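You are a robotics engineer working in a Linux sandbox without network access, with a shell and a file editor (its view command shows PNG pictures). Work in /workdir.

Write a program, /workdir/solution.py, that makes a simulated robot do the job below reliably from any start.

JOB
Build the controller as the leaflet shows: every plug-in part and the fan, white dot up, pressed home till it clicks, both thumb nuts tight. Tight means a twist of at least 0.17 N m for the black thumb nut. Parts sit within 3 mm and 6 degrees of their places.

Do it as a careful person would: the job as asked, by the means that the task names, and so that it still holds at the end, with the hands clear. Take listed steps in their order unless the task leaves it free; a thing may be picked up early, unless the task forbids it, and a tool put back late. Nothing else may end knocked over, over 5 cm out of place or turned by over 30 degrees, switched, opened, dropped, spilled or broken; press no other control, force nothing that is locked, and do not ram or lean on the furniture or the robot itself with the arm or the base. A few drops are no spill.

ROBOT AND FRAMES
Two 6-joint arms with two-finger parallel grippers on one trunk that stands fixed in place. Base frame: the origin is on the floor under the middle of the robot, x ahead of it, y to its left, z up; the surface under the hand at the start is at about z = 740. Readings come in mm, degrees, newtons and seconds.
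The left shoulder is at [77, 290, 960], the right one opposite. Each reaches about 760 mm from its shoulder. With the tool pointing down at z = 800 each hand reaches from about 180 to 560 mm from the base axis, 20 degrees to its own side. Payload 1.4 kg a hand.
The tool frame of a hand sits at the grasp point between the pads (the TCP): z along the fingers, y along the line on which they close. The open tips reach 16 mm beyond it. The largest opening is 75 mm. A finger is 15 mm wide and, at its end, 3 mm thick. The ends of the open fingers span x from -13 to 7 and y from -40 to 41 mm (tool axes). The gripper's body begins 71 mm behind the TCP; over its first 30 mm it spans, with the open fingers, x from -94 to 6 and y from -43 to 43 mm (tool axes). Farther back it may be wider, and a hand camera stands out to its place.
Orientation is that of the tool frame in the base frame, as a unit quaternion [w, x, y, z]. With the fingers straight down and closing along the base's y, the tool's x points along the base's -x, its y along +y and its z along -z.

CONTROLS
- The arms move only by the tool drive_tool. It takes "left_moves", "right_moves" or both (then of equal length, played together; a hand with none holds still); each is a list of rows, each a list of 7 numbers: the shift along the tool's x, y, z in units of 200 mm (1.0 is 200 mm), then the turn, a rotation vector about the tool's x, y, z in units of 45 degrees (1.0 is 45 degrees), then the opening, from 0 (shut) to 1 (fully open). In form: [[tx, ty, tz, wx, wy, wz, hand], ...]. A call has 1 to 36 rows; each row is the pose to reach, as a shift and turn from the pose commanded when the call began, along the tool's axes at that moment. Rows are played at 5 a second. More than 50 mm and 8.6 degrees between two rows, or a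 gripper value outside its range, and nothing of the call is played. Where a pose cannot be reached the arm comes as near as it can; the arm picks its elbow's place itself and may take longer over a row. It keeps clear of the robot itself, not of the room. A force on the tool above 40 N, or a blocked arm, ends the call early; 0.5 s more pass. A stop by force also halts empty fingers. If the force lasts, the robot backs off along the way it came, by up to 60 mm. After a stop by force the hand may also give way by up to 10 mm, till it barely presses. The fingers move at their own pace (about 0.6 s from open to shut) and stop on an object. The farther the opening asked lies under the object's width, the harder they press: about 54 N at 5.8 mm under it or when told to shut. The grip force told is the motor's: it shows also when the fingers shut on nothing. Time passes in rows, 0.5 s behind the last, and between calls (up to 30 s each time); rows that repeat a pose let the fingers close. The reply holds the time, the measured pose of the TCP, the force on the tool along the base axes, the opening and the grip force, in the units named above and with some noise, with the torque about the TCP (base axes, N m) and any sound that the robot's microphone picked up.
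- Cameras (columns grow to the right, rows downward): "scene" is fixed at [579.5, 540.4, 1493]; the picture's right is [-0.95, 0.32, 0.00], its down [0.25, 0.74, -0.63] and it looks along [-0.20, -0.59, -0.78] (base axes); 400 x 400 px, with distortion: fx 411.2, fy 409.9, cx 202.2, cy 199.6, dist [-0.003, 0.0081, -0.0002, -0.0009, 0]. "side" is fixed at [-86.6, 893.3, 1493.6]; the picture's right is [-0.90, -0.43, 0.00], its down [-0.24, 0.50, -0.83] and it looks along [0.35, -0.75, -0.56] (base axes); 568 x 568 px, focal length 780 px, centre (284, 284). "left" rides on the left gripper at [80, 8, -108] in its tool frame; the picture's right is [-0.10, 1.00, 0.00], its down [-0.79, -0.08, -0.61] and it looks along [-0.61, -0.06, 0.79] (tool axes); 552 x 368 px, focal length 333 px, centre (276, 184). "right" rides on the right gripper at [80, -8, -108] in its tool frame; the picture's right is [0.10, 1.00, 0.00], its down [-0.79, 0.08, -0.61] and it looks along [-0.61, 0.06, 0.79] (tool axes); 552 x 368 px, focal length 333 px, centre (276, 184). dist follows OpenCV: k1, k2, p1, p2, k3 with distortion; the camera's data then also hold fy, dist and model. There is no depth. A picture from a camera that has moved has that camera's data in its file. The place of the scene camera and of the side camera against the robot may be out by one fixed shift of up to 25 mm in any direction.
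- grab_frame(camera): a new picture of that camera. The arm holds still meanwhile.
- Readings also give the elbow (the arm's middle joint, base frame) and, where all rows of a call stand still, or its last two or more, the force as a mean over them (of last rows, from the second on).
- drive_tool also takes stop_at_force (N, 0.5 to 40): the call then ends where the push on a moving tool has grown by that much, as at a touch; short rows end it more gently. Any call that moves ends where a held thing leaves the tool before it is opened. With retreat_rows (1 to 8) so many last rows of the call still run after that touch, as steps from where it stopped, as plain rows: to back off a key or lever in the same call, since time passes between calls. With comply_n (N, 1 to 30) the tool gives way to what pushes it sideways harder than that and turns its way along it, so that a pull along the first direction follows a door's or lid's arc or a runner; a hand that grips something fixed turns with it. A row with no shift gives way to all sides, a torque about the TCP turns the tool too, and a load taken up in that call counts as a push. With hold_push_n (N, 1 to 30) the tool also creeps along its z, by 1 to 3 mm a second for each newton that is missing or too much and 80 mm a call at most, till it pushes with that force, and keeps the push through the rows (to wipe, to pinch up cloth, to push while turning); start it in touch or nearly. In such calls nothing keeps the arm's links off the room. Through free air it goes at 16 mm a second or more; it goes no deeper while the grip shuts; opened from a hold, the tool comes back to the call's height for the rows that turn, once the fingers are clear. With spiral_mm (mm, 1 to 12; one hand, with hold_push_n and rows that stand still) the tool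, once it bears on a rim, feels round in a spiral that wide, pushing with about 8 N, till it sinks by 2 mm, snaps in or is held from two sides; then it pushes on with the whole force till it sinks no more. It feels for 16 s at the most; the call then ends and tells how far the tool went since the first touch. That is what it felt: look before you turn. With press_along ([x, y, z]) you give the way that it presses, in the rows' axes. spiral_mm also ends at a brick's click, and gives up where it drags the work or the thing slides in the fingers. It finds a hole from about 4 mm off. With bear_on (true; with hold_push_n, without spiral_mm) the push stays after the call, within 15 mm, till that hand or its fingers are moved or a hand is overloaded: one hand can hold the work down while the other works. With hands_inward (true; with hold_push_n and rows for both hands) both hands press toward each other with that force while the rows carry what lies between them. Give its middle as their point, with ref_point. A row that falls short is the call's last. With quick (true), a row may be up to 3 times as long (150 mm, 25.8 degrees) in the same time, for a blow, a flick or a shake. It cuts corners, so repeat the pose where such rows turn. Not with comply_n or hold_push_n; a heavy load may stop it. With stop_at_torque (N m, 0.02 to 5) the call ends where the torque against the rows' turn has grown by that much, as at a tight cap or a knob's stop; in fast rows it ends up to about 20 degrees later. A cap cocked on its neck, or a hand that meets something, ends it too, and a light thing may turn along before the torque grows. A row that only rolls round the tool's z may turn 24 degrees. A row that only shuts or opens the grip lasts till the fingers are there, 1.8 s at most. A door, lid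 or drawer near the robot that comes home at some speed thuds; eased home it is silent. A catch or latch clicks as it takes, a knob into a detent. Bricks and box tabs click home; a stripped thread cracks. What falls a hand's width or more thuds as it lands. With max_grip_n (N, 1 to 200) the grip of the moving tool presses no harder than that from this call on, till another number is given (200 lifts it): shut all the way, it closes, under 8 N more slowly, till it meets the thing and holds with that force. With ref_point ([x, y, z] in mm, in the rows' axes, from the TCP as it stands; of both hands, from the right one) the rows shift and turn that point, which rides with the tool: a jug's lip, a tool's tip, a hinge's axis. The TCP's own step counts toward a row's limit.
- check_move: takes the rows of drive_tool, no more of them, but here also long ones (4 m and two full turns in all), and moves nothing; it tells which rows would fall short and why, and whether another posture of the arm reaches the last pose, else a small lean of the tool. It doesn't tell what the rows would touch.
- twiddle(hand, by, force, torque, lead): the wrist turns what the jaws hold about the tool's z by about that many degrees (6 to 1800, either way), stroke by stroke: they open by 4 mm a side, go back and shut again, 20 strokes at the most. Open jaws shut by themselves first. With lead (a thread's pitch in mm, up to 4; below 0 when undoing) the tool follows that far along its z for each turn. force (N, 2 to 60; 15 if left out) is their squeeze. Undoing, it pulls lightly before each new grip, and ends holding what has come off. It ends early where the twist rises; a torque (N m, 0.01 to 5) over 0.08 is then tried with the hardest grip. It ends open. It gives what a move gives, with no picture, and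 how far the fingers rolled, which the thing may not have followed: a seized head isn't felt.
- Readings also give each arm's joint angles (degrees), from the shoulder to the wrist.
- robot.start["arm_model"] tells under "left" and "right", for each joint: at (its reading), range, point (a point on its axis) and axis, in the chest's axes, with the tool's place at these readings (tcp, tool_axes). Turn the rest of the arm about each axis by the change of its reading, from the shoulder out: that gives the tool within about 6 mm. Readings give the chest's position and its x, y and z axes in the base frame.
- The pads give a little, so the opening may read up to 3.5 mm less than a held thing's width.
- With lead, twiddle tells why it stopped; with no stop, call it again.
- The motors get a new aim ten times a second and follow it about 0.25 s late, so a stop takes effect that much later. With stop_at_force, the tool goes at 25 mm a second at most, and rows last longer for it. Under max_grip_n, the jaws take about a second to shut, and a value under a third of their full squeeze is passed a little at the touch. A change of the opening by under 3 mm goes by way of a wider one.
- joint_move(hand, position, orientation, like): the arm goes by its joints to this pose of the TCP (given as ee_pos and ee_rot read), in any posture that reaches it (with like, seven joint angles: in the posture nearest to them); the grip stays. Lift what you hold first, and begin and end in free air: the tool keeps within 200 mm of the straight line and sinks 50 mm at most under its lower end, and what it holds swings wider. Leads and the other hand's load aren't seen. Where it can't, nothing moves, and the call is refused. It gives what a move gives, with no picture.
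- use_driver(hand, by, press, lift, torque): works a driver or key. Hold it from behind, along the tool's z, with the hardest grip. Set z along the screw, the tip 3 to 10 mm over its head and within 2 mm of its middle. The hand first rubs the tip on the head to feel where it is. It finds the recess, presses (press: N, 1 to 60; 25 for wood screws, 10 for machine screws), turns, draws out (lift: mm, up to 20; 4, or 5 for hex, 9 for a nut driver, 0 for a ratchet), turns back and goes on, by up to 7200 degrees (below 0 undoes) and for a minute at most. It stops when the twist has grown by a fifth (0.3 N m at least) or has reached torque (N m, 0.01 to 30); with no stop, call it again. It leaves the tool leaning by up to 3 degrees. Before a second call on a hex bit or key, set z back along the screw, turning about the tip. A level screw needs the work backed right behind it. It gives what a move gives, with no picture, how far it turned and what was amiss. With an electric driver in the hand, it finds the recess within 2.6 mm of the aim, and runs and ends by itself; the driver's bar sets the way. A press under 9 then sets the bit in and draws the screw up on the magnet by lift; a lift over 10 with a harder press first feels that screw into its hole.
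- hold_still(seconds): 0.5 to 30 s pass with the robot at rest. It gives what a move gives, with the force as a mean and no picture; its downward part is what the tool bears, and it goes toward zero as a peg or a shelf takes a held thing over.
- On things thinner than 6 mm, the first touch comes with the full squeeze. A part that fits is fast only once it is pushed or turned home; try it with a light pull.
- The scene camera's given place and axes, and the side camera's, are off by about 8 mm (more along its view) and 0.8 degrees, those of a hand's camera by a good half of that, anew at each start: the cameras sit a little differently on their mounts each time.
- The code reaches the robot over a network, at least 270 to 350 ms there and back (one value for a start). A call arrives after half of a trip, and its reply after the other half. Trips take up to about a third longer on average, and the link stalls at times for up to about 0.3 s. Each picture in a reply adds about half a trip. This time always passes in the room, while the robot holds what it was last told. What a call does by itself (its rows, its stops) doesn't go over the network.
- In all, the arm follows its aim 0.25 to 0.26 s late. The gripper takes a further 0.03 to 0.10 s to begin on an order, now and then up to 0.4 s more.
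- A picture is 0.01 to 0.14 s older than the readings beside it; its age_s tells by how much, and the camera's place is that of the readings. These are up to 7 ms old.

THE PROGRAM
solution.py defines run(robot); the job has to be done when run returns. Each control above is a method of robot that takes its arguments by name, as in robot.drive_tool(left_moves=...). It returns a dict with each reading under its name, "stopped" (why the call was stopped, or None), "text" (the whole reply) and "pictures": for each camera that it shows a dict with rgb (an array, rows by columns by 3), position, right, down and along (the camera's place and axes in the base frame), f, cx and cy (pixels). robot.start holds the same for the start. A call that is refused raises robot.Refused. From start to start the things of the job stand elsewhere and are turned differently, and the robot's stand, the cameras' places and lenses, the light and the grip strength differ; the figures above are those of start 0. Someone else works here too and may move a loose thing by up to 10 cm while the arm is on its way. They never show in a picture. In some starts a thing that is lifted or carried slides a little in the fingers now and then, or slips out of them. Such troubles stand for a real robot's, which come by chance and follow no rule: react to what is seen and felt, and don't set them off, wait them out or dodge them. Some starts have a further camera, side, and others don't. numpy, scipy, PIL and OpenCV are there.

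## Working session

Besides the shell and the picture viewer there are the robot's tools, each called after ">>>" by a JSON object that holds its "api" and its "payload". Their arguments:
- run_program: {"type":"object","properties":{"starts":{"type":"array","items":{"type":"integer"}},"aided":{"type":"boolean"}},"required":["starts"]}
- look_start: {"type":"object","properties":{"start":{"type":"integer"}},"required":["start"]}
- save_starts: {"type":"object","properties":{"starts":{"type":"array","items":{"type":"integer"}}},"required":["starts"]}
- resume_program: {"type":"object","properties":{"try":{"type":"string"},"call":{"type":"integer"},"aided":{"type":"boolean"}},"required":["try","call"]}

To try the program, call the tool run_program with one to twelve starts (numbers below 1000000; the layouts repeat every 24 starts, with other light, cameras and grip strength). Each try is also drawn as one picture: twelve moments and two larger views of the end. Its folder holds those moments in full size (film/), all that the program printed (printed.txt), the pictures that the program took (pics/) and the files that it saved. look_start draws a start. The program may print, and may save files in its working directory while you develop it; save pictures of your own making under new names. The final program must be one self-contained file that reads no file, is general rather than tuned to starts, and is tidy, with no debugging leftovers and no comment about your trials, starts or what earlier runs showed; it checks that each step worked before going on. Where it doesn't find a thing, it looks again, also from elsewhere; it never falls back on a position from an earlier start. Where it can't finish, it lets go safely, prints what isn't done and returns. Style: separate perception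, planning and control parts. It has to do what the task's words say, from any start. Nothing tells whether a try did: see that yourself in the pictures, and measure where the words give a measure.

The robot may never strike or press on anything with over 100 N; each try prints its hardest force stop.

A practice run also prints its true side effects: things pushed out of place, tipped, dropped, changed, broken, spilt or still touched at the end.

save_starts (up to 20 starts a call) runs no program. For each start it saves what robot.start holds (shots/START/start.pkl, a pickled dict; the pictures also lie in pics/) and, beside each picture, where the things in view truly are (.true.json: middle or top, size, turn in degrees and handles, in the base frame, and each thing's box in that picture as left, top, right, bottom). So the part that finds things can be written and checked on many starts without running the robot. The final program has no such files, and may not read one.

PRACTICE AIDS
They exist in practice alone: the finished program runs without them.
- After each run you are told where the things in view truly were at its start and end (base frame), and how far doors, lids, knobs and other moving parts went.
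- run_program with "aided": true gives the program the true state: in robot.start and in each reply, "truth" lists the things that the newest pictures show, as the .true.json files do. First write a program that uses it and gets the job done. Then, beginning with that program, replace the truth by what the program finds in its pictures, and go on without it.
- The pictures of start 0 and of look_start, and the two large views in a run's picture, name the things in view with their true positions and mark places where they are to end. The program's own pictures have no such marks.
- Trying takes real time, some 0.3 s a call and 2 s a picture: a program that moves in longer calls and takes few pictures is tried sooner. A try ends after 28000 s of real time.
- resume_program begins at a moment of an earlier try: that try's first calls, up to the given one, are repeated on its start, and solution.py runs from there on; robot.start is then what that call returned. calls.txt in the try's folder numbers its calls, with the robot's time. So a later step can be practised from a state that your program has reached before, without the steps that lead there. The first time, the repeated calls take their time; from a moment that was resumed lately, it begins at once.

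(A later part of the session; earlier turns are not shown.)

```bash
cd /workdir/dev; ls src; wc -l src/*; cat build.py; sed -n 230,345p /workdir/runs/038_start153/log.txt
```

```text
00_head.py
10_geometry.py
20_arm.py
30_shapes.py
40_edges.py
45_search.py
50_world.py
55_finder.py
60_planning.py
70_control.py
75_arms.py
80_job.py
    13 src/00_head.py
   228 src/10_geometry.py
   101 src/20_arm.py
   134 src/30_shapes.py
   243 src/40_edges.py
   195 src/45_search.py
   215 src/50_world.py
   222 src/55_finder.py
   409 src/60_planning.py
   133 src/70_control.py
   443 src/75_arms.py
   109 src/80_job.py
  2445 total
import sys,glob
s=''.join(open(f).read() for f in sorted(glob.glob('/workdir/dev/src/*.py')))
for t in sys.argv[1:]: s+='\n\n'+open('/workdir/dev/'+t).read()
open('/workdir/solution.py','w').write(s.rstrip()+'\n')
compile(s,'solution','exec');print(len(s.splitlines()),'lines')
  pick c422 left final=True w50.0 at[360. -30. 821.] lean14 q[ 45.  43.  82.  47.  80. -30.] grasp[-1.6  0.   4.6] open8 risk1.1
   look#90 c425 l bri80 boa94 bas97 nut89 
   close w49.0
   shut w49.0 off [ 0.5  0.1 -1.6] 
   look#91 c436 l *bri74 nut92 
    push4 c439 [-0.4  1.2  1.3] y0.1 F[ 1 -1  4] Tz-0.09 w49.0  
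    push4 c440 [ 0.3  0.3 -0.3] y0.0 F[-1  1  4] Tz-0.01 w49.0  
    push5 c441 [ 0.2  0.5 -0.3] y0.0 F[-1  0  6] Tz-0.04 w49.0  
   look#92 c445 l bri83 boa93 bas97 nut96 
   left at [ 0.4  0.3  1.1 -0.1 -0.   0.2] True 
== nut c445 t754 cpu61
   look#93 c448 r nut88 
   look#94 c450 r  
   identify nut [ 471. -361.  755.] -> [ 470. -361.  756.] merit 1.93 tilt 0
  enter nut [ 471. -361.  756.] m1.93 
  pick c450 right final=True w23.7 at[ 471. -361.  769.] lean0 q[ -1.  48.  86.  44.  91. -62.] grasp[-0.   0.  19.8] open8 risk1.2
   look#95 c452 r nut97 
   close w23.0
   shut w23.0 off [ 0.8  0.9 -0.2] 
   look#96 c466 r *nut44 bri57 boa68 bas82 
   look#97 c468 r *nut44 bri56 boa80 bas87 
    push4 c470 [-0.   0.7  5. ]  F[-2  1  7] Tz-0.03 w23.0  
    turn28 [3.2 3.2 3.7] F[-1  0  4] Tz0.02 w22.4  
    turn28 [2.9 2.  4.6] F[0 1 5] Tz0.02 w22.4  
    turn28 [2.6 1.8 2.9] F[0 1 3] Tz0.03 w22.4  
    turn28 [2.2 1.2 2.2] F[1 1 2] Tz-0.02 w22.7  
    turn28 [2.4 1.4 1.2] F[0 2 3] Tz0.04 w23.0  
    turn28 [2.2 1.1 0.8] F[0 0 5] Tz0.01 w23.5  
    turn28 [2.5 1.1 0.6] F[0 1 5] Tz0.03 w23.8  
    turn28 [ 2.4  1.1 -0.2] F[0 0 5] Tz0.01 w23.5  
PRINT Trying again: the hand did not get round the nut.
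== nut c519 t951 cpu66
   look#98 c521 r bri37/10 boa59 bas89 hol97 
   look#99 c523 r bri27 bas0 
   identify nut [346.  60. 822.] -> [357.  40. 826.] merit 0.74 tilt 180
   look#100 c526 l boa62 bas87 bri14 
   identify nut [357.  40. 826.] -> [358.  39. 824.] merit 1.48 tilt 0
  enter nut [358.  37. 822.] m1.48 
  pick c526 left final=True w23.7 at[358.  37. 838.] lean0 q[ 44.  38.  87.  59.  88. -61.] grasp[ 0.   0.  22.8] open8 risk1.4
   look#101 c528 l boa23 bas61 bri31 nut79 fan95 
   close w23.0
   shut w23.0 off [-0.   0.2  0.6] 
   go miss 27 [356.  55. 869.] [ 30.  25.  98.  65.  93. 105.]
   look#102 c545 l *nut74 bas0 boa4/12 hol93 
   look#103 c549 l *nut72 bas8 boa1 hol93 
   look#104 c554 l *nut71 bas4 boa1 hol93 
PRINT Trying again: the controller is no longer there.
   ! c556 F[ 0 -1  1] Tz-0.03 w0.0  25 (left hand): the held thing left the tool 
PRINT While making good: a thing has slipped out of the fingers.
   look#105 c559 l boa3 bas8 bri6 fan97 nut92 
   look#106 c561 l bri7 bas40 boa5 hol96 
   identify nut [367.  29. 822.] -> [367.  29. 822.] merit 0.02 tilt 0
   look#107 c563 l bas10 boa7 fan72 nut84 
   identify nut [365.  96. 757.] -> [364.  96. 761.] merit 0.67 tilt 56
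  SEARCH nut
   look#108 c565 l bas8 boa4 bri4 fan97 
   look#109 c568 r bri10 boa9 bas16 hol95 
   look#110 c570 r bri8 bas9 boa4 hol98 fan91 
   look#111 c573 l hol91 
   look#112 c575 l  
   identify nut [498. 277. 745.] -> [498. 277. 747.] merit 0.18 tilt 0
   look#113 c577 l  
   identify nut [233. 188. 752.] -> [233. 188. 747.] merit 0.09 tilt 0
   look#114 c579 l boa6 bas20 bri7 
   look#115 c581 l hol98 
   look#116 c583 l hol97 
   look#117 c585 l hol98 
   look#118 c587 l hol97 
   look#119 c589 l bri7 bas19 boa4 
   look#120 c592 r bas23 boa2 bri21 hol82 
   look#121 c594 r bas8 boa0 bri1 fan95 
   look#122 c596 r nut93 
   look#123 c598 r nut93 
   look#124 c600 r fan96 nut91 
   look#125 c602 r bri9 bas13 boa4 hol97 
   look#126 c604 r hol96 bas5 
   look#127 c606 r bri3 bas0 
   identify nut [341.  56. 820.] -> [341.  55. 822.] merit 1.64 tilt 0
  enter nut [341.  55. 822.] m1.64 
  search -> True
   look#128 c608 r boa4 bri15 bas10 hol96 
   look#129 c610 r bri5 boa6 bas11 hol98 fan90 
  SEARCH bridge
   look#130 c612 r boa2 bri7 bas5 hol94 
   look#131 c614 r boa0 bri9 bas10 hol97 
   look#132 c616 r bas13 bri7 boa4 hol97 nut84 fan93 
   look#133 c618 r bri49 boa48 hol98 bas92 
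   look#134 c620 r bri65 boa68 bas94 hol98/11 fan85 
  search -> True
== nut c620 t1167 cpu94
   look#135 c622 r boa76 bas76 hol96 bri59 
   look#136 c624 r bas88 
   identify nut [341.  56. 822.] -> [343.  55. 821.] merit 1.62 tilt 0
  enter nut [343.  55. 822.] m1.62 
  pick c624 right final=True w23.7 at[345.  55. 837.] lean0 q[ 59.  47.  70.  60.  91. -79.] grasp[-0.   0.  19.8] open8 risk1.3
   look#137 c626 r bas93 boa86 nut68 
   close w23.0
   shut w23.0 off [-0.4 -0.4  0.3] 
    turn25 [ 5.2 -1.5  2.8] F[ 1 -1  5] Tz0.08 w22.4  
   ! c640 F[-2 -2  0] Tz-0.08 w22.4  27 (right hand): the torque grew by the amount asked 
    turn28 [3.2 0.1 1.1] F[-2 -2  0] Tz-0.08 w22.4  27 (right hand): the torque grew by the amount asked 
    turn3 [2.2 0.8 1.2] F[0 0 0] Tz0.11 w22.4  
    turn3 [1.2 0.5 1.4] F[1 1 0] Tz0.11 w22.4  
    turn3 [2.2 0.4 1.3] F[1 0 1] Tz0.19 w22.4  
    turn3 [1.5 0.7 1.9] F[-1 -3  1] Tz0.26 w23.5  
    turn3 [1.5 0.5 2. ] F[ 0 -1  0] Tz0.24 w23.5  
    turn3 [2.1 0.7 2. ] F[-1 -2  0] Tz0.33 w23.5  
    turn3 [1.6 0.2 2.3] F[-2 -2  0] Tz0.42 w23.5  
== nut c661 t1246 cpu98
   look#138 c663 r  
   look#139 c665 r  
   identify nut [ 558. -312.  755.] -> [ 559. -313.  758.] merit 1.84 tilt 0
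  enter nut [ 559. -314.  756.] m1.84 
  pick c665 right final=True w23.7 at[ 555. -313.  772.] lean20 q[ 1. 52. 78. 29. 92.  5.] grasp[-4.4  0.  22.5] open8 risk1.5
   look#140 c667 r nut86 
   close w23.8
```

```bash
cd /workdir/dev; cat src/80_job.py src/75_arms.py
```

```text
# ======================================================================================================================
# The job
# ======================================================================================================================

class Job:
    ATTEMPTS = 14
    RISKY = 8.5

    def __init__(self, robot):
        self.arms = Arms(robot)
        self.world, self.scout, self.fitter = self.arms.world, Scout(self.arms), Fitter(self.arms)
        self.open_steps = list(LEAFLET)

    def prepare(self):
        for hand in self.arms.hands.values():
            self.arms.calibrate(hand)
        self.persist(self.scout.survey)

    def build(self):
        while self.open_steps:
            self.persist(functools.partial(self.attempt, self.open_steps[0]))
            self.open_steps.pop(0)

    def persist(self, action):
        """Repeats an action till it tells that it has worked, and makes good after each mishap."""
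        trouble = 'a thing did not come to sit in its place'
        for _ in range(self.ATTEMPTS):
            try:
                if action():
                    return
            except Mishap as mishap:
                trouble = str(mishap)
                print(f'Trying again: {trouble}.')
                self.recover()
        raise Defeat(trouble)

    def attempt(self, step):
        """Brings a thing one stage nearer to its place; True once it is seen or felt to sit there."""
        world, thing = self.world, self.scout.fetch(step.kind, step.goal(self.world)[:2, 3])
        if step.is_begun(world, thing):
            self.finish_nut(step, thing)
        elif not (step.loose and step.is_met(world, thing) or self.carry(step, thing)):
            return False
        world.build_in(thing, world.one(step.parent), step.seat)
        return True

    def carry(self, step, thing):
        """Takes a thing to its place, or else to where it can be taken better; True if it is in its place."""
        transfer = self.arms.planner.transfer(thing, step)
        drag = (transfer is None or transfer.risk > self.RISKY) and not thing.kind.large and self.arms.planner.drag(thing)
        if drag:
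            self.fitter.drag(thing, *drag)
            return False
        if transfer is None:
            thing.failures.append((HANDS[0], np.eye(4)))
            raise Mishap(f'there is no way to take the {step.kind.name}')
        self.fitter.grip(transfer)
        self.fitter.lift(self.fitter.hand)
        if not transfer.final:
            self.fitter.set_down(transfer.target @ transfer.leave, transfer.target @ transfer.leave @ transfer.grasp)
            return False
        self.fitter.mount(step, transfer.leave)
        if step.loose and not thing.confirmed:
            self.scout.confirm(thing, 230)
        return not step.loose or thing.misses < 2 and step.is_met(self.world, thing)

    def finish_nut(self, step, nut):
        """Takes hold of a nut that is on its post already, and makes it tight."""
        self.world.put(nut, shift(z=Fitter.THREAD_START / 2) @ step.goal(self.world), spread(1, 1, 2, 0.3, 0.3, 0.01))
        transfer = self.arms.planner.transfer(nut, step)
        if transfer is None or not transfer.final:
            raise Mishap('there is no way to turn the nut')
        self.fitter.grip(transfer)
        self.fitter.tighten(step)

    def recover(self):
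        """Empties the hands, and finds what has been dropped or shifted."""
        for _ in range(3):
            try:
                lost = self.fitter.recover()
                if lost:
                    self.scout.retrieve(lost)
                if self.world.assembly() and all(thing.misses for thing in self.world.assembly()):
                    self.scout.update(self.world.assembly()[-1])
                return
            except Mishap as mishap:
                print(f'While making good: {mishap}.')
        raise Defeat('the hands could not be freed')

    def wind_up(self):
        """Leaves both hands empty and clear of the work."""
        for action in (self.fitter.put_down_here, *[functools.partial(self.arms.park, hand) for hand in self.arms.hands.values()]):
            try:
                action()
            except Mishap as mishap:
                print(f'While clearing the hands: {mishap}.')


def run(robot):
    job = Job(robot)
    try:
        job.prepare()
        job.build()
    except Exception as reason:  # Whatever has stopped the job, the hands are still to be emptied and cleared.
        print(f'Stopped: {reason}.')
    job.wind_up()
    print('Not done: ' + ', '.join(step.kind.name for step in job.open_steps) if job.open_steps else 'The controller is built.')


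class Arms:
    """Moves the hands through free air, one at a time, and takes their pictures."""

    def __init__(self, robot):
        self.link, self.world = Link(robot), World()
        self.planner = Planner(self.world)
        self.hands = {name: Hand(self.link, self.world, name) for name in HANDS}
        self.busy = HANDS[0]

    def calibrate(self, hand):
        """Finds how the camera sits on the hand."""
        eye, support = locate_camera(Picture(self.link.robot.start['pictures'][hand.name]), hand.name, hand.width)
        if support < 0.5:
            self.park(hand)
            eye, support = max((eye, support), locate_camera(hand.picture(), hand.name, hand.width), key=lambda found: found[1])
        hand.arm.eye = eye

    def go(self, hand, T, opening=None):
        end = hand.arm.joints_for(T)
        if not end.any():
            raise Mishap('a pose is out of reach')
        hand.opening = hand.opening if opening is None else opening
        hand.relax()
        if not hand.follow(self.planner.route(hand.name, joints_for(hand.name, hand.aim), end, max(hand.opening, hand.width))):
            raise Mishap('a hand was stopped on its way')
        hand.relax()

    def reach(self, hand, T, opening=None):
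        """Goes to a pose from which straight moves are to follow."""
        self.go(hand, T, opening)
        if hand.miss(T) > 30:
            raise Mishap('a hand did not get where it was sent')

    def park(self, hand):
        side = SIDE[hand.name]
        T = pose(rz(50 * side) @ DOWN, (230, 480 * side, 960))
        if hand.miss(T) > 60:
            self.go(hand, T)

    def use(self, name):
        """That hand, once the other one is out of its way."""
        self.park(self.hands[HANDS[1 - HANDS.index(name)]])
        self.busy = name
        return self.hands[name]

    def look(self, hand):
        picture = hand.picture()
        self.world.observe(picture)
        return picture


class Scout:
    """Takes the cameras to where things are to be seen."""

    # Poses of the left hand that show its half of the table: x, y, z, pitch, yaw.
    TOURS = (((220, 230, 970, 5, 5), (300, 200, 990, 0, 45), (470, 320, 960, -27, 0), (460, 240, 950, -10, 30), (450, 160, 950, -7, 20),
              (270, 80, 950, 15, 20)),
             ((250, 400, 930, 5, 40), (400, 400, 930, -10, 40), (520, 330, 930, -25, -20), (510, 140, 930, -20, -30),
              (380, 250, 920, 0, -40), (370, 60, 920, 0, -50), (260, 170, 930, 15, -30)))

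    def __init__(self, arms):
        self.arms, self.world, self.finder = arms, arms.world, Finder(arms.world)
        self.fruitless = []

    def tour(self, stops):
        pictures = []
        for name in sorted(HANDS, key=lambda name: name != self.arms.busy):
            hand, side = self.arms.use(name), SIDE[name]
            for x, y, z, pitch, yaw in stops:
                self.arms.go(hand, pose(rz(yaw * side) @ ry(pitch) @ DOWN, (x, y * side, z)), 0)
                pictures.append(self.arms.look(hand))
        return pictures

    def views(self, point, distance, count, earlier=()):
        """The earlier pictures of a place, and more of it from other sides than these and the last fruitless ones."""
        pictures = list(earlier)
        for _ in range(count):
            cameras = [picture.camera for picture in pictures + self.fruitless[-3:]]
            name, tool = self.arms.planner.viewpoint(point, distance, cameras, self.arms.busy)
            if name:
                hand = self.arms.use(name)
                self.arms.go(hand, tool, 0)
                pictures.append(self.arms.look(hand))
        return pictures

    def survey(self):
        """Looks over the whole table and enters all that is on it."""
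        world, finder, pictures = self.world, self.finder, []
        for stops in self.TOURS:
            pictures += self.tour(stops)
            if finder.set_up(pictures):
                break
        else:
            raise Defeat('the base, the board, the bridge or the holders were not found')
        finder.find_fixtures(pictures)
        unclear = []
        for name in ('fan', 'nut', 'processor', 'driver', 'fuse', 'relay', 'terminal', 'spacer'):
            for sighting in finder.sightings(pictures, KINDS[name]):
                if sighting.clear and world.lacks(KINDS[name]):
                    finder.enter(Thing(KINDS[name], None), sighting)
                else:
                    unclear.append((KINDS[name], sighting.middle))
        for kind, point in unclear:
            if world.lacks(kind):
                self.examine(Thing(kind, None), point)
        return True

    def confirm(self, thing, distance):
        """Whether a new picture, or a second one, shows the thing where it is thought to be."""
        thing.confirmed, pictures = False, []
        for _ in range(2):
            pictures = pictures if thing.confirmed else self.views(thing.middle, distance, 1, pictures)
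        return thing.confirmed

    def examine(self, thing, point):
        """Looks closely at a place; True if the thing is there. Then the world holds its pose."""
        if thing.kind.large:
            return self.confirm(thing, 250)
        self.world.forget(thing)
        pictures = []
        for count in (2, 1):
            pictures = self.views(point, 190, count, pictures)
            best = self.finder.identify(pictures, thing.kind, point, True)
            if not best.clear and pictures:
                best = max([best, *self.finder.sightings(pictures, thing.kind)], key=lambda sighting: sighting.merit)
            if best.clear and np.linalg.norm(best.middle - point) < 25:
                self.finder.enter(thing, best, pictures[-1])
                self.fruitless.clear()
                return True
            if best.merit < 0.4:
                break
            point, pictures = best.middle, pictures if np.linalg.norm(best.middle - point) < 25 else pictures[-1:]
        self.fruitless += pictures[:2]
        return False

    def search(self, thing):
        """Looks for a thing that is not where it was thought to be: round that place first, then everywhere."""
        for stops in [None] * (thing.pose is not None) + list(self.TOURS):
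            if thing not in self.world.assembly():
                self.world.forget(thing)
            pictures = self.tour(stops) if stops else self.views(np.r_[thing.middle[:2], TABLE_TOP + 20], 300, 3)
            if thing.kind.large:
                if self.finder.relocate(pictures, thing) and self.examine(thing, thing.middle):
                    return True
            elif any(self.examine(thing, sighting.middle) for sighting in self.finder.sightings(pictures, thing.kind)[:3]
                     if sighting.merit > (0.3 if stops else 0.7)):
                return True
        return False

    def update(self, thing):
        return self.examine(thing, thing.middle) or self.search(thing)

    def retrieve(self, thing):
        """Looks for a thing that has slipped out of the fingers, first right under where it was held."""
        under = np.r_[thing.middle[:2], self.world.ground(thing.middle[:2]) + thing.shape.middle[2]]
        return not thing.kind.large and self.examine(thing, under) or self.search(thing)

    def fetch(self, kind, place):
        """A loose thing of that kind that has just been seen; above all one that is in the way at its place."""
        world = self.world
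        for thing in [thing for thing in world.things if thing.misses > 1 and not thing.kind.large and thing.kind is not kind]:
            self.update(thing)
        loose = [thing for thing in world.of_kind(kind.name) if not thing.built_in]
        thing = min(loose, key=lambda thing: (np.linalg.norm(thing.middle[:2] - place) > 25, len(thing.failures)), default=Thing(kind, None))
        if not (self.update(thing) if loose else self.search(thing)):
            raise Mishap(f'no {kind.name} was found')
        return thing


class Fitter:
    """Takes things up and puts them in place."""

    TIGHT = 0.3
    THREAD_PITCH, THREAD_START, TURNING_PLAY = 1.0, 6.0, 12.0

    def __init__(self, arms):
        self.arms, self.world, self.planner, self.link = arms, arms.world, arms.planner, arms.link
        self.hand = self.thing = self.origin = self.width = None
        self.heading = 0.0

    def grip(self, transfer):
        hand, thing = self.arms.use(transfer.hand), transfer.thing
        self.hand, self.thing, self.width = hand, thing, transfer.width

        def tool():
            return thing.pose @ transfer.approach

        thing.failures.append((hand.name, tool()))
        self.arms.reach(hand, raised(tool(), HOVER), transfer.opening)
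        self.arms.look(hand)
        if thing.misses:
            raise Mishap(f'the {thing.kind.name} is no longer there')
        if hand.move(raised(tool(), 14), 1) > 6 or not hand.line(tool(), 8) or hand.miss(tool()) > 7 or hand.settle(tool()) > 5:
            raise Mishap(f'the hand did not get round the {thing.kind.name}')
        hand.set_opening(0)
        if hand.width > transfer.widest:
            hand.set_opening(hand.width + 2 * FINGER_PLAY)
            hand.move(raised(hand.pose, 3), 1)
            hand.set_opening(0)
        if not self.width - 4.5 < hand.width < transfer.widest:
            hand.set_opening(max(transfer.opening, hand.width + 2 * FINGER_PLAY))
            raise Mishap(f'the fingers missed the {thing.kind.name}')
        thing.failures.pop()
        self.origin, self.width = (thing.pose @ transfer.take, hand.pose), max(self.width, hand.width)
        self.world.take(thing, hand.name, inv(hand.pose) @ thing.pose @ transfer.take, inv(transfer.grasp))

    def drag(self, thing, name, tool, move):
        """Draws a thing along under the shut fingertips."""
        hand, approach = self.arms.use(name), inv(thing.pose) @ tool
        self.arms.reach(hand, raised(tool, HOVER), 0)
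        self.arms.look(hand)
        if thing.misses or hand.move(shift(z=5) @ thing.pose @ approach, 1) > 6:
            raise Mishap(f'the hand did not get to the {thing.kind.name}')
        hand.push(3, [np.eye(4)] * 7)
        hand.push(3, steps_to(np.eye(4), shift(*move), 2, 1))
        self.world.put(thing, shift(*move) @ thing.pose, spread(8, 8, 1, 1, 1, 10))
        thing.failures.clear()
        self.lift(hand)

    def lift(self, hand):
        """Raises a hand; over the posts, so far that its load is clear of them."""
        load, rise = self.world.load_of(hand.name), HOVER
        if load:
            corners = apply(inv(self.world.one('base').pose) @ hand.pose @ load.grip, load.shape.corners)
            if any((corners[:, :2].min(0) < post).all() and (corners[:, :2].max(0) > post).all() for post in POSTS):
                rise = max(POST_TOP + 12 - corners[:, 2].min(), 5)
        hand.move(raised(hand.pose, rise), 6)

    def let_go(self, T):
        """Opens the hand without a jerk, and leaves the thing at T."""
        hand = self.hand
        self.world.put(self.thing, T, spread(1, 1, 1.5, 1, 1, 0.01 if self.thing.kind.round else 2))
        hand.play([shift(z=0.3) @ hand.reading])
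        hand.set_opening(self.width + 2 * FINGER_PLAY + 4 * self.thing.kind.round)
        self.lift(hand)

    def tool_at(self, T, height):
        return shift(z=height) @ T @ inv(self.thing.grip)

    def height_over(self, T):
        return (self.hand.pose @ self.thing.grip)[2, 3] - T[2, 3]

    def offset_from(self, T):
        return (self.hand.pose @ self.thing.grip - T)[:2, 3]

    def sight(self):
        """The line from the hand's camera to the load. Along it the pictures tell least."""
        return unit((self.hand.pose @ self.thing.grip - self.hand.pose @ self.hand.arm.eye)[:3, 3])

    def scatter(self, rank, pitch):
        """An offset out of a widening pattern that is drawn out along the line of sight."""
        ahead = unit(self.sight()[:2])
        along, across = pitch * np.sqrt(rank) * rz(137.5 * rank)[:2, 0]
        return 1.5 * along * ahead + across * ahead[::-1] * [-1, 1]

    def draw_up(self, T, height):
        self.hand.move(shift(z=height - self.height_over(T)) @ self.hand.pose, 2.5, 8)

    def set_down(self, place, tool):
        """Sets the load down as nearly at the place as can be; `tool` is a pose there that the hand is known to reach."""
        hand = self.hand
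        self.arms.reach(hand, self.tool_at(self.planner.landing(hand.name, self.thing, place, tool, self.width), 25))
        self.arms.look(hand)
        T = self.planner.landing(hand.name, self.thing, place, tool, self.width)
        if hand.move(self.tool_at(T, 12), 4) > 12 or hand.move(self.tool_at(T, 4), 5, 10) > 12:
            self.thing.failures.append((hand.name, self.tool_at(T, 0)))
            raise Mishap(f'the {self.thing.kind.name} could not be set down')
        hand.push(4, [np.eye(4)] * 7)
        self.let_go(hand.pose @ self.thing.grip)

    def put_down_here(self):
        """Lowers whatever is still held till it rests, and lets go."""
        if self.thing and self.thing.hand:
            for _ in range(4):
                self.hand.push(4, [np.eye(4)] * 20)
            self.let_go(self.hand.pose @ self.thing.grip)

    def align(self, place, height):
        """Brings the load over its place, which is looked at anew."""
        hand = self.hand
        for _ in range(3):
            hand.move(self.tool_at(place(), height), 1.5)
            self.arms.look(hand)
            if not self.planner.suits(hand.name, self.thing, place(), self.width):
                raise Mishap(f'the {self.thing.kind.name} sits badly in the fingers')
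            if hand.miss(self.tool_at(place(), height)) < 2:
                break
        if not any(thing.confirmed or not thing.misses for thing in self.world.assembly()):
            raise Mishap('the controller is no longer there')
        if hand.settle(self.tool_at(place(), height), 0.6) > 5:
            raise Mishap(f'the hand did not get to the place of the {self.thing.kind.name}')

    def plug_in(self, step, place):
        """Presses the load into its socket till it clicks."""
        hand, clicks = self.hand, self.link.clicks
        for rank, spiral in ((0, 3), (0, 4.5), (1, 4.5), (3, 4.5), (2, 4.5)):
            aside = shift(*self.scatter(rank, 1.3))
            self.align(lambda: aside @ place(), step.rim + 4)
            hand.push(25, spiral_mm=spiral)
            if self.link.clicks == clicks and self.height_over(place()) + hand.give < 2.5:
                hand.push(30, [np.eye(4)] * 10)
            if self.link.clicks > clicks:
                return
            self.draw_up(place(), step.rim + 5)
        raise Mishap(f'the {self.thing.kind.name} did not click home')

    def wiggle(self, centre, size, turning):
        """Presses the load down lightly while moving it to and fro across the centre, so that it finds and follows a post."""
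        here, moves = self.hand.pose @ self.thing.grip, []
        offset, yaw = centre[:2, 3] - here[:2, 3], wrap(yaw_of(centre) - yaw_of(here))
        for row in range(20):
            self.heading += 11
            share, swing = min(row / 3, 0.7), size * np.sin(np.pi * max(row - 1, 0) / 4.5)
            turn = turning * (share * yaw + 0.6 * swing * np.sin(2.3 * self.heading * RAD))
            moves.append(shift(*share * offset + swing * rz(self.heading)[:2, 0]) @ about(rz(turn), here[:3, 3]))
        self.hand.push(4, moves)

    def slip_on(self, step, place, bottom=0.0):
        """Lowers the load over the posts, down to `bottom`. Where it lands on them or beside them, it tries again a little aside.

        The height at which it lands tells where it is along the line of sight; once it has caught a post, that tells more."""
        turning, centre, rank = self.thing.kind.large, np.zeros(2), 0
        for landing in range(24):
            aside, turn = centre + self.scatter(rank, 0.7), pose(rz(0.4 * turning * np.sqrt(rank) * np.sin(1.7 * rank)))

            def target():
                return shift(*aside) @ place() @ turn

            self.align(target, step.rim + 4)
            height, stuck, caught, beside = step.rim, 0, False, False
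            while height > bottom + step.play / 2 and stuck < (6 if caught else 1) and not beside:
                self.wiggle(target(), 1.6 + 0.4 * stuck, turning)
                height, before = self.height_over(place()), height
                stuck, beside = stuck + 1 if height > before - 1 else 0, np.linalg.norm(self.offset_from(place())) > 7
                caught = height < step.rim - 3.5 and not beside
                aside = aside + 0.3 * caught * self.offset_from(target())
            if caught and height < bottom + step.play + 1:
                return
            if landing == 0 and self.thing.kind.colour == IVORY and not beside:
                centre = np.clip(height + 0.8 - step.rim, -3, 4) * 0.7 * self.sight()[:2] / min(self.sight()[2], -0.7)
            centre, rank = (aside, 0) if caught and rank else (centre, rank + 1)
            self.draw_up(place(), step.rim + 5)
        raise Mishap(f'the {self.thing.kind.name} did not go onto the posts')

    def roll_range(self, step):
        low, high = self.planner.roll_range(self.hand.name, self.thing, shift(z=step.rim + 10) @ step.goal(self.world))
        if high - low < 50:
            raise Mishap('the wrist has no room to turn the nut')
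        return low, high

    def screw_down(self, seat, low, high):
        """Turns a nut that sits on its thread, in strokes between the wrist's limits, till it is tight."""
        hand, grip, frictions = self.hand, self.thing.grip, []
        axis = flat(*(hand.pose @ grip)[:2, 3], seat[2, 3], yaw_of(seat))

        def present_angle():
            return low - 30 + (yaw_of(inv(axis) @ hand.pose @ grip) - low + 30) % 360

        def tool(yaw, sink=0.0):
            return shift(z=max(height - sink, -0.5)) @ axis @ pose(rz(yaw)) @ inv(grip)

        def turn_to(end, press=0.0, **options):
            nonlocal height, angle
            yaws = np.linspace(angle, end, int((angle - end) / 8) + 2)[1:]
            free = hand.play([hand.reading_at(tool(yaw, press + (angle - yaw) / 360 * self.THREAD_PITCH)) for yaw in yaws], **options)
            end = end if free else present_angle()
            height, angle = max(height + (end - angle) / 360 * self.THREAD_PITCH, -0.5), end
            return free

        def make_room():
            nonlocal angle
            if angle < low + 8:
                hand.opening = self.width + 2 * self.TURNING_PLAY
                way = [tool(yaw, -3) for yaw in np.linspace(angle, high, int((high - angle) / 8) + 2)]
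                hand.play([hand.reading_at(T) for T in (tool(angle), tool(angle), *way, tool(high))])
                if hand.settle(tool(high), 1, 3) > 5:
                    raise Mishap('the hand did not get round the nut')
                hand.set_opening(0)
                angle = high
                if not self.width - 4.5 < hand.width < self.width + 3:
                    raise Mishap('the fingers missed the nut')

        height, angle = self.height_over(seat), present_angle()
        for stroke in range(int(2.5 * 360 * self.THREAD_START / self.THREAD_PITCH / (high - low))):
            make_room()
            if turn_to(low, 1.5 * (stroke == 0), stop_at_torque=0.15):
                frictions.append(hand.torque)
                continue
            for _ in range(16):
                make_room()
                turn_to(angle - 5)
                hand.play([hand.aim] * 3)
                if hand.torque > self.TIGHT + max(np.median(frictions or [0.1]), 0):
                    return
        raise Mishap('the nut did not get tight')

    def tighten(self, step):
        """Makes the held nut tight. Whatever happens, it is left on its post."""
        try:
            self.screw_down(step.goal(self.world), *self.roll_range(step))
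        finally:
            self.let_go(step.goal(self.world))

    def mount(self, step, turn):
        """Takes the load to its place, turned by one of its symmetries, makes it fast there and lets go."""
        hand, turn = self.hand, pose(rz(self.roll_range(step)[1])) if step.screwed else turn

        def place():
            return step.goal(self.world) @ turn

        self.thing.failures.append((hand.name, self.tool_at(place(), 0)))
        self.arms.reach(hand, self.tool_at(place(), step.rim + 18))
        if step.screwed:
            self.slip_on(step, place, self.THREAD_START)
            self.tighten(step)
        elif step.on_posts:
            self.slip_on(step, place)
            hand.push(5)
            self.let_go(place())
        else:
            self.plug_in(step, place)
            self.let_go(place())
        self.arms.look(hand)

    def is_empty(self):
        """Whether the shut fingers have lost their load; in place of a nut they may hold its post."""
        return self.hand.width < (self.width / 2 if self.thing.kind.round else 1.5)

    def recover(self):
        """Ends a failed attempt with the hand empty and in free air. Returns the thing if it has slipped out."""
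        hand, thing, lost = self.hand, self.thing, None
        if hand and thing.hand and self.is_empty():
            thing.pose, lost = hand.pose @ thing.grip, thing
            self.world.forget(thing)
            hand.set_opening(hand.width + 2 * FINGER_PLAY)
        for hand in self.arms.hands.values():
            if hand.pose[2, 3] < TABLE_TOP + 110 or self.world.load_of(hand.name):
                self.lift(hand)
        if thing and thing.hand:
            self.set_down(*self.origin)
        return lost
```

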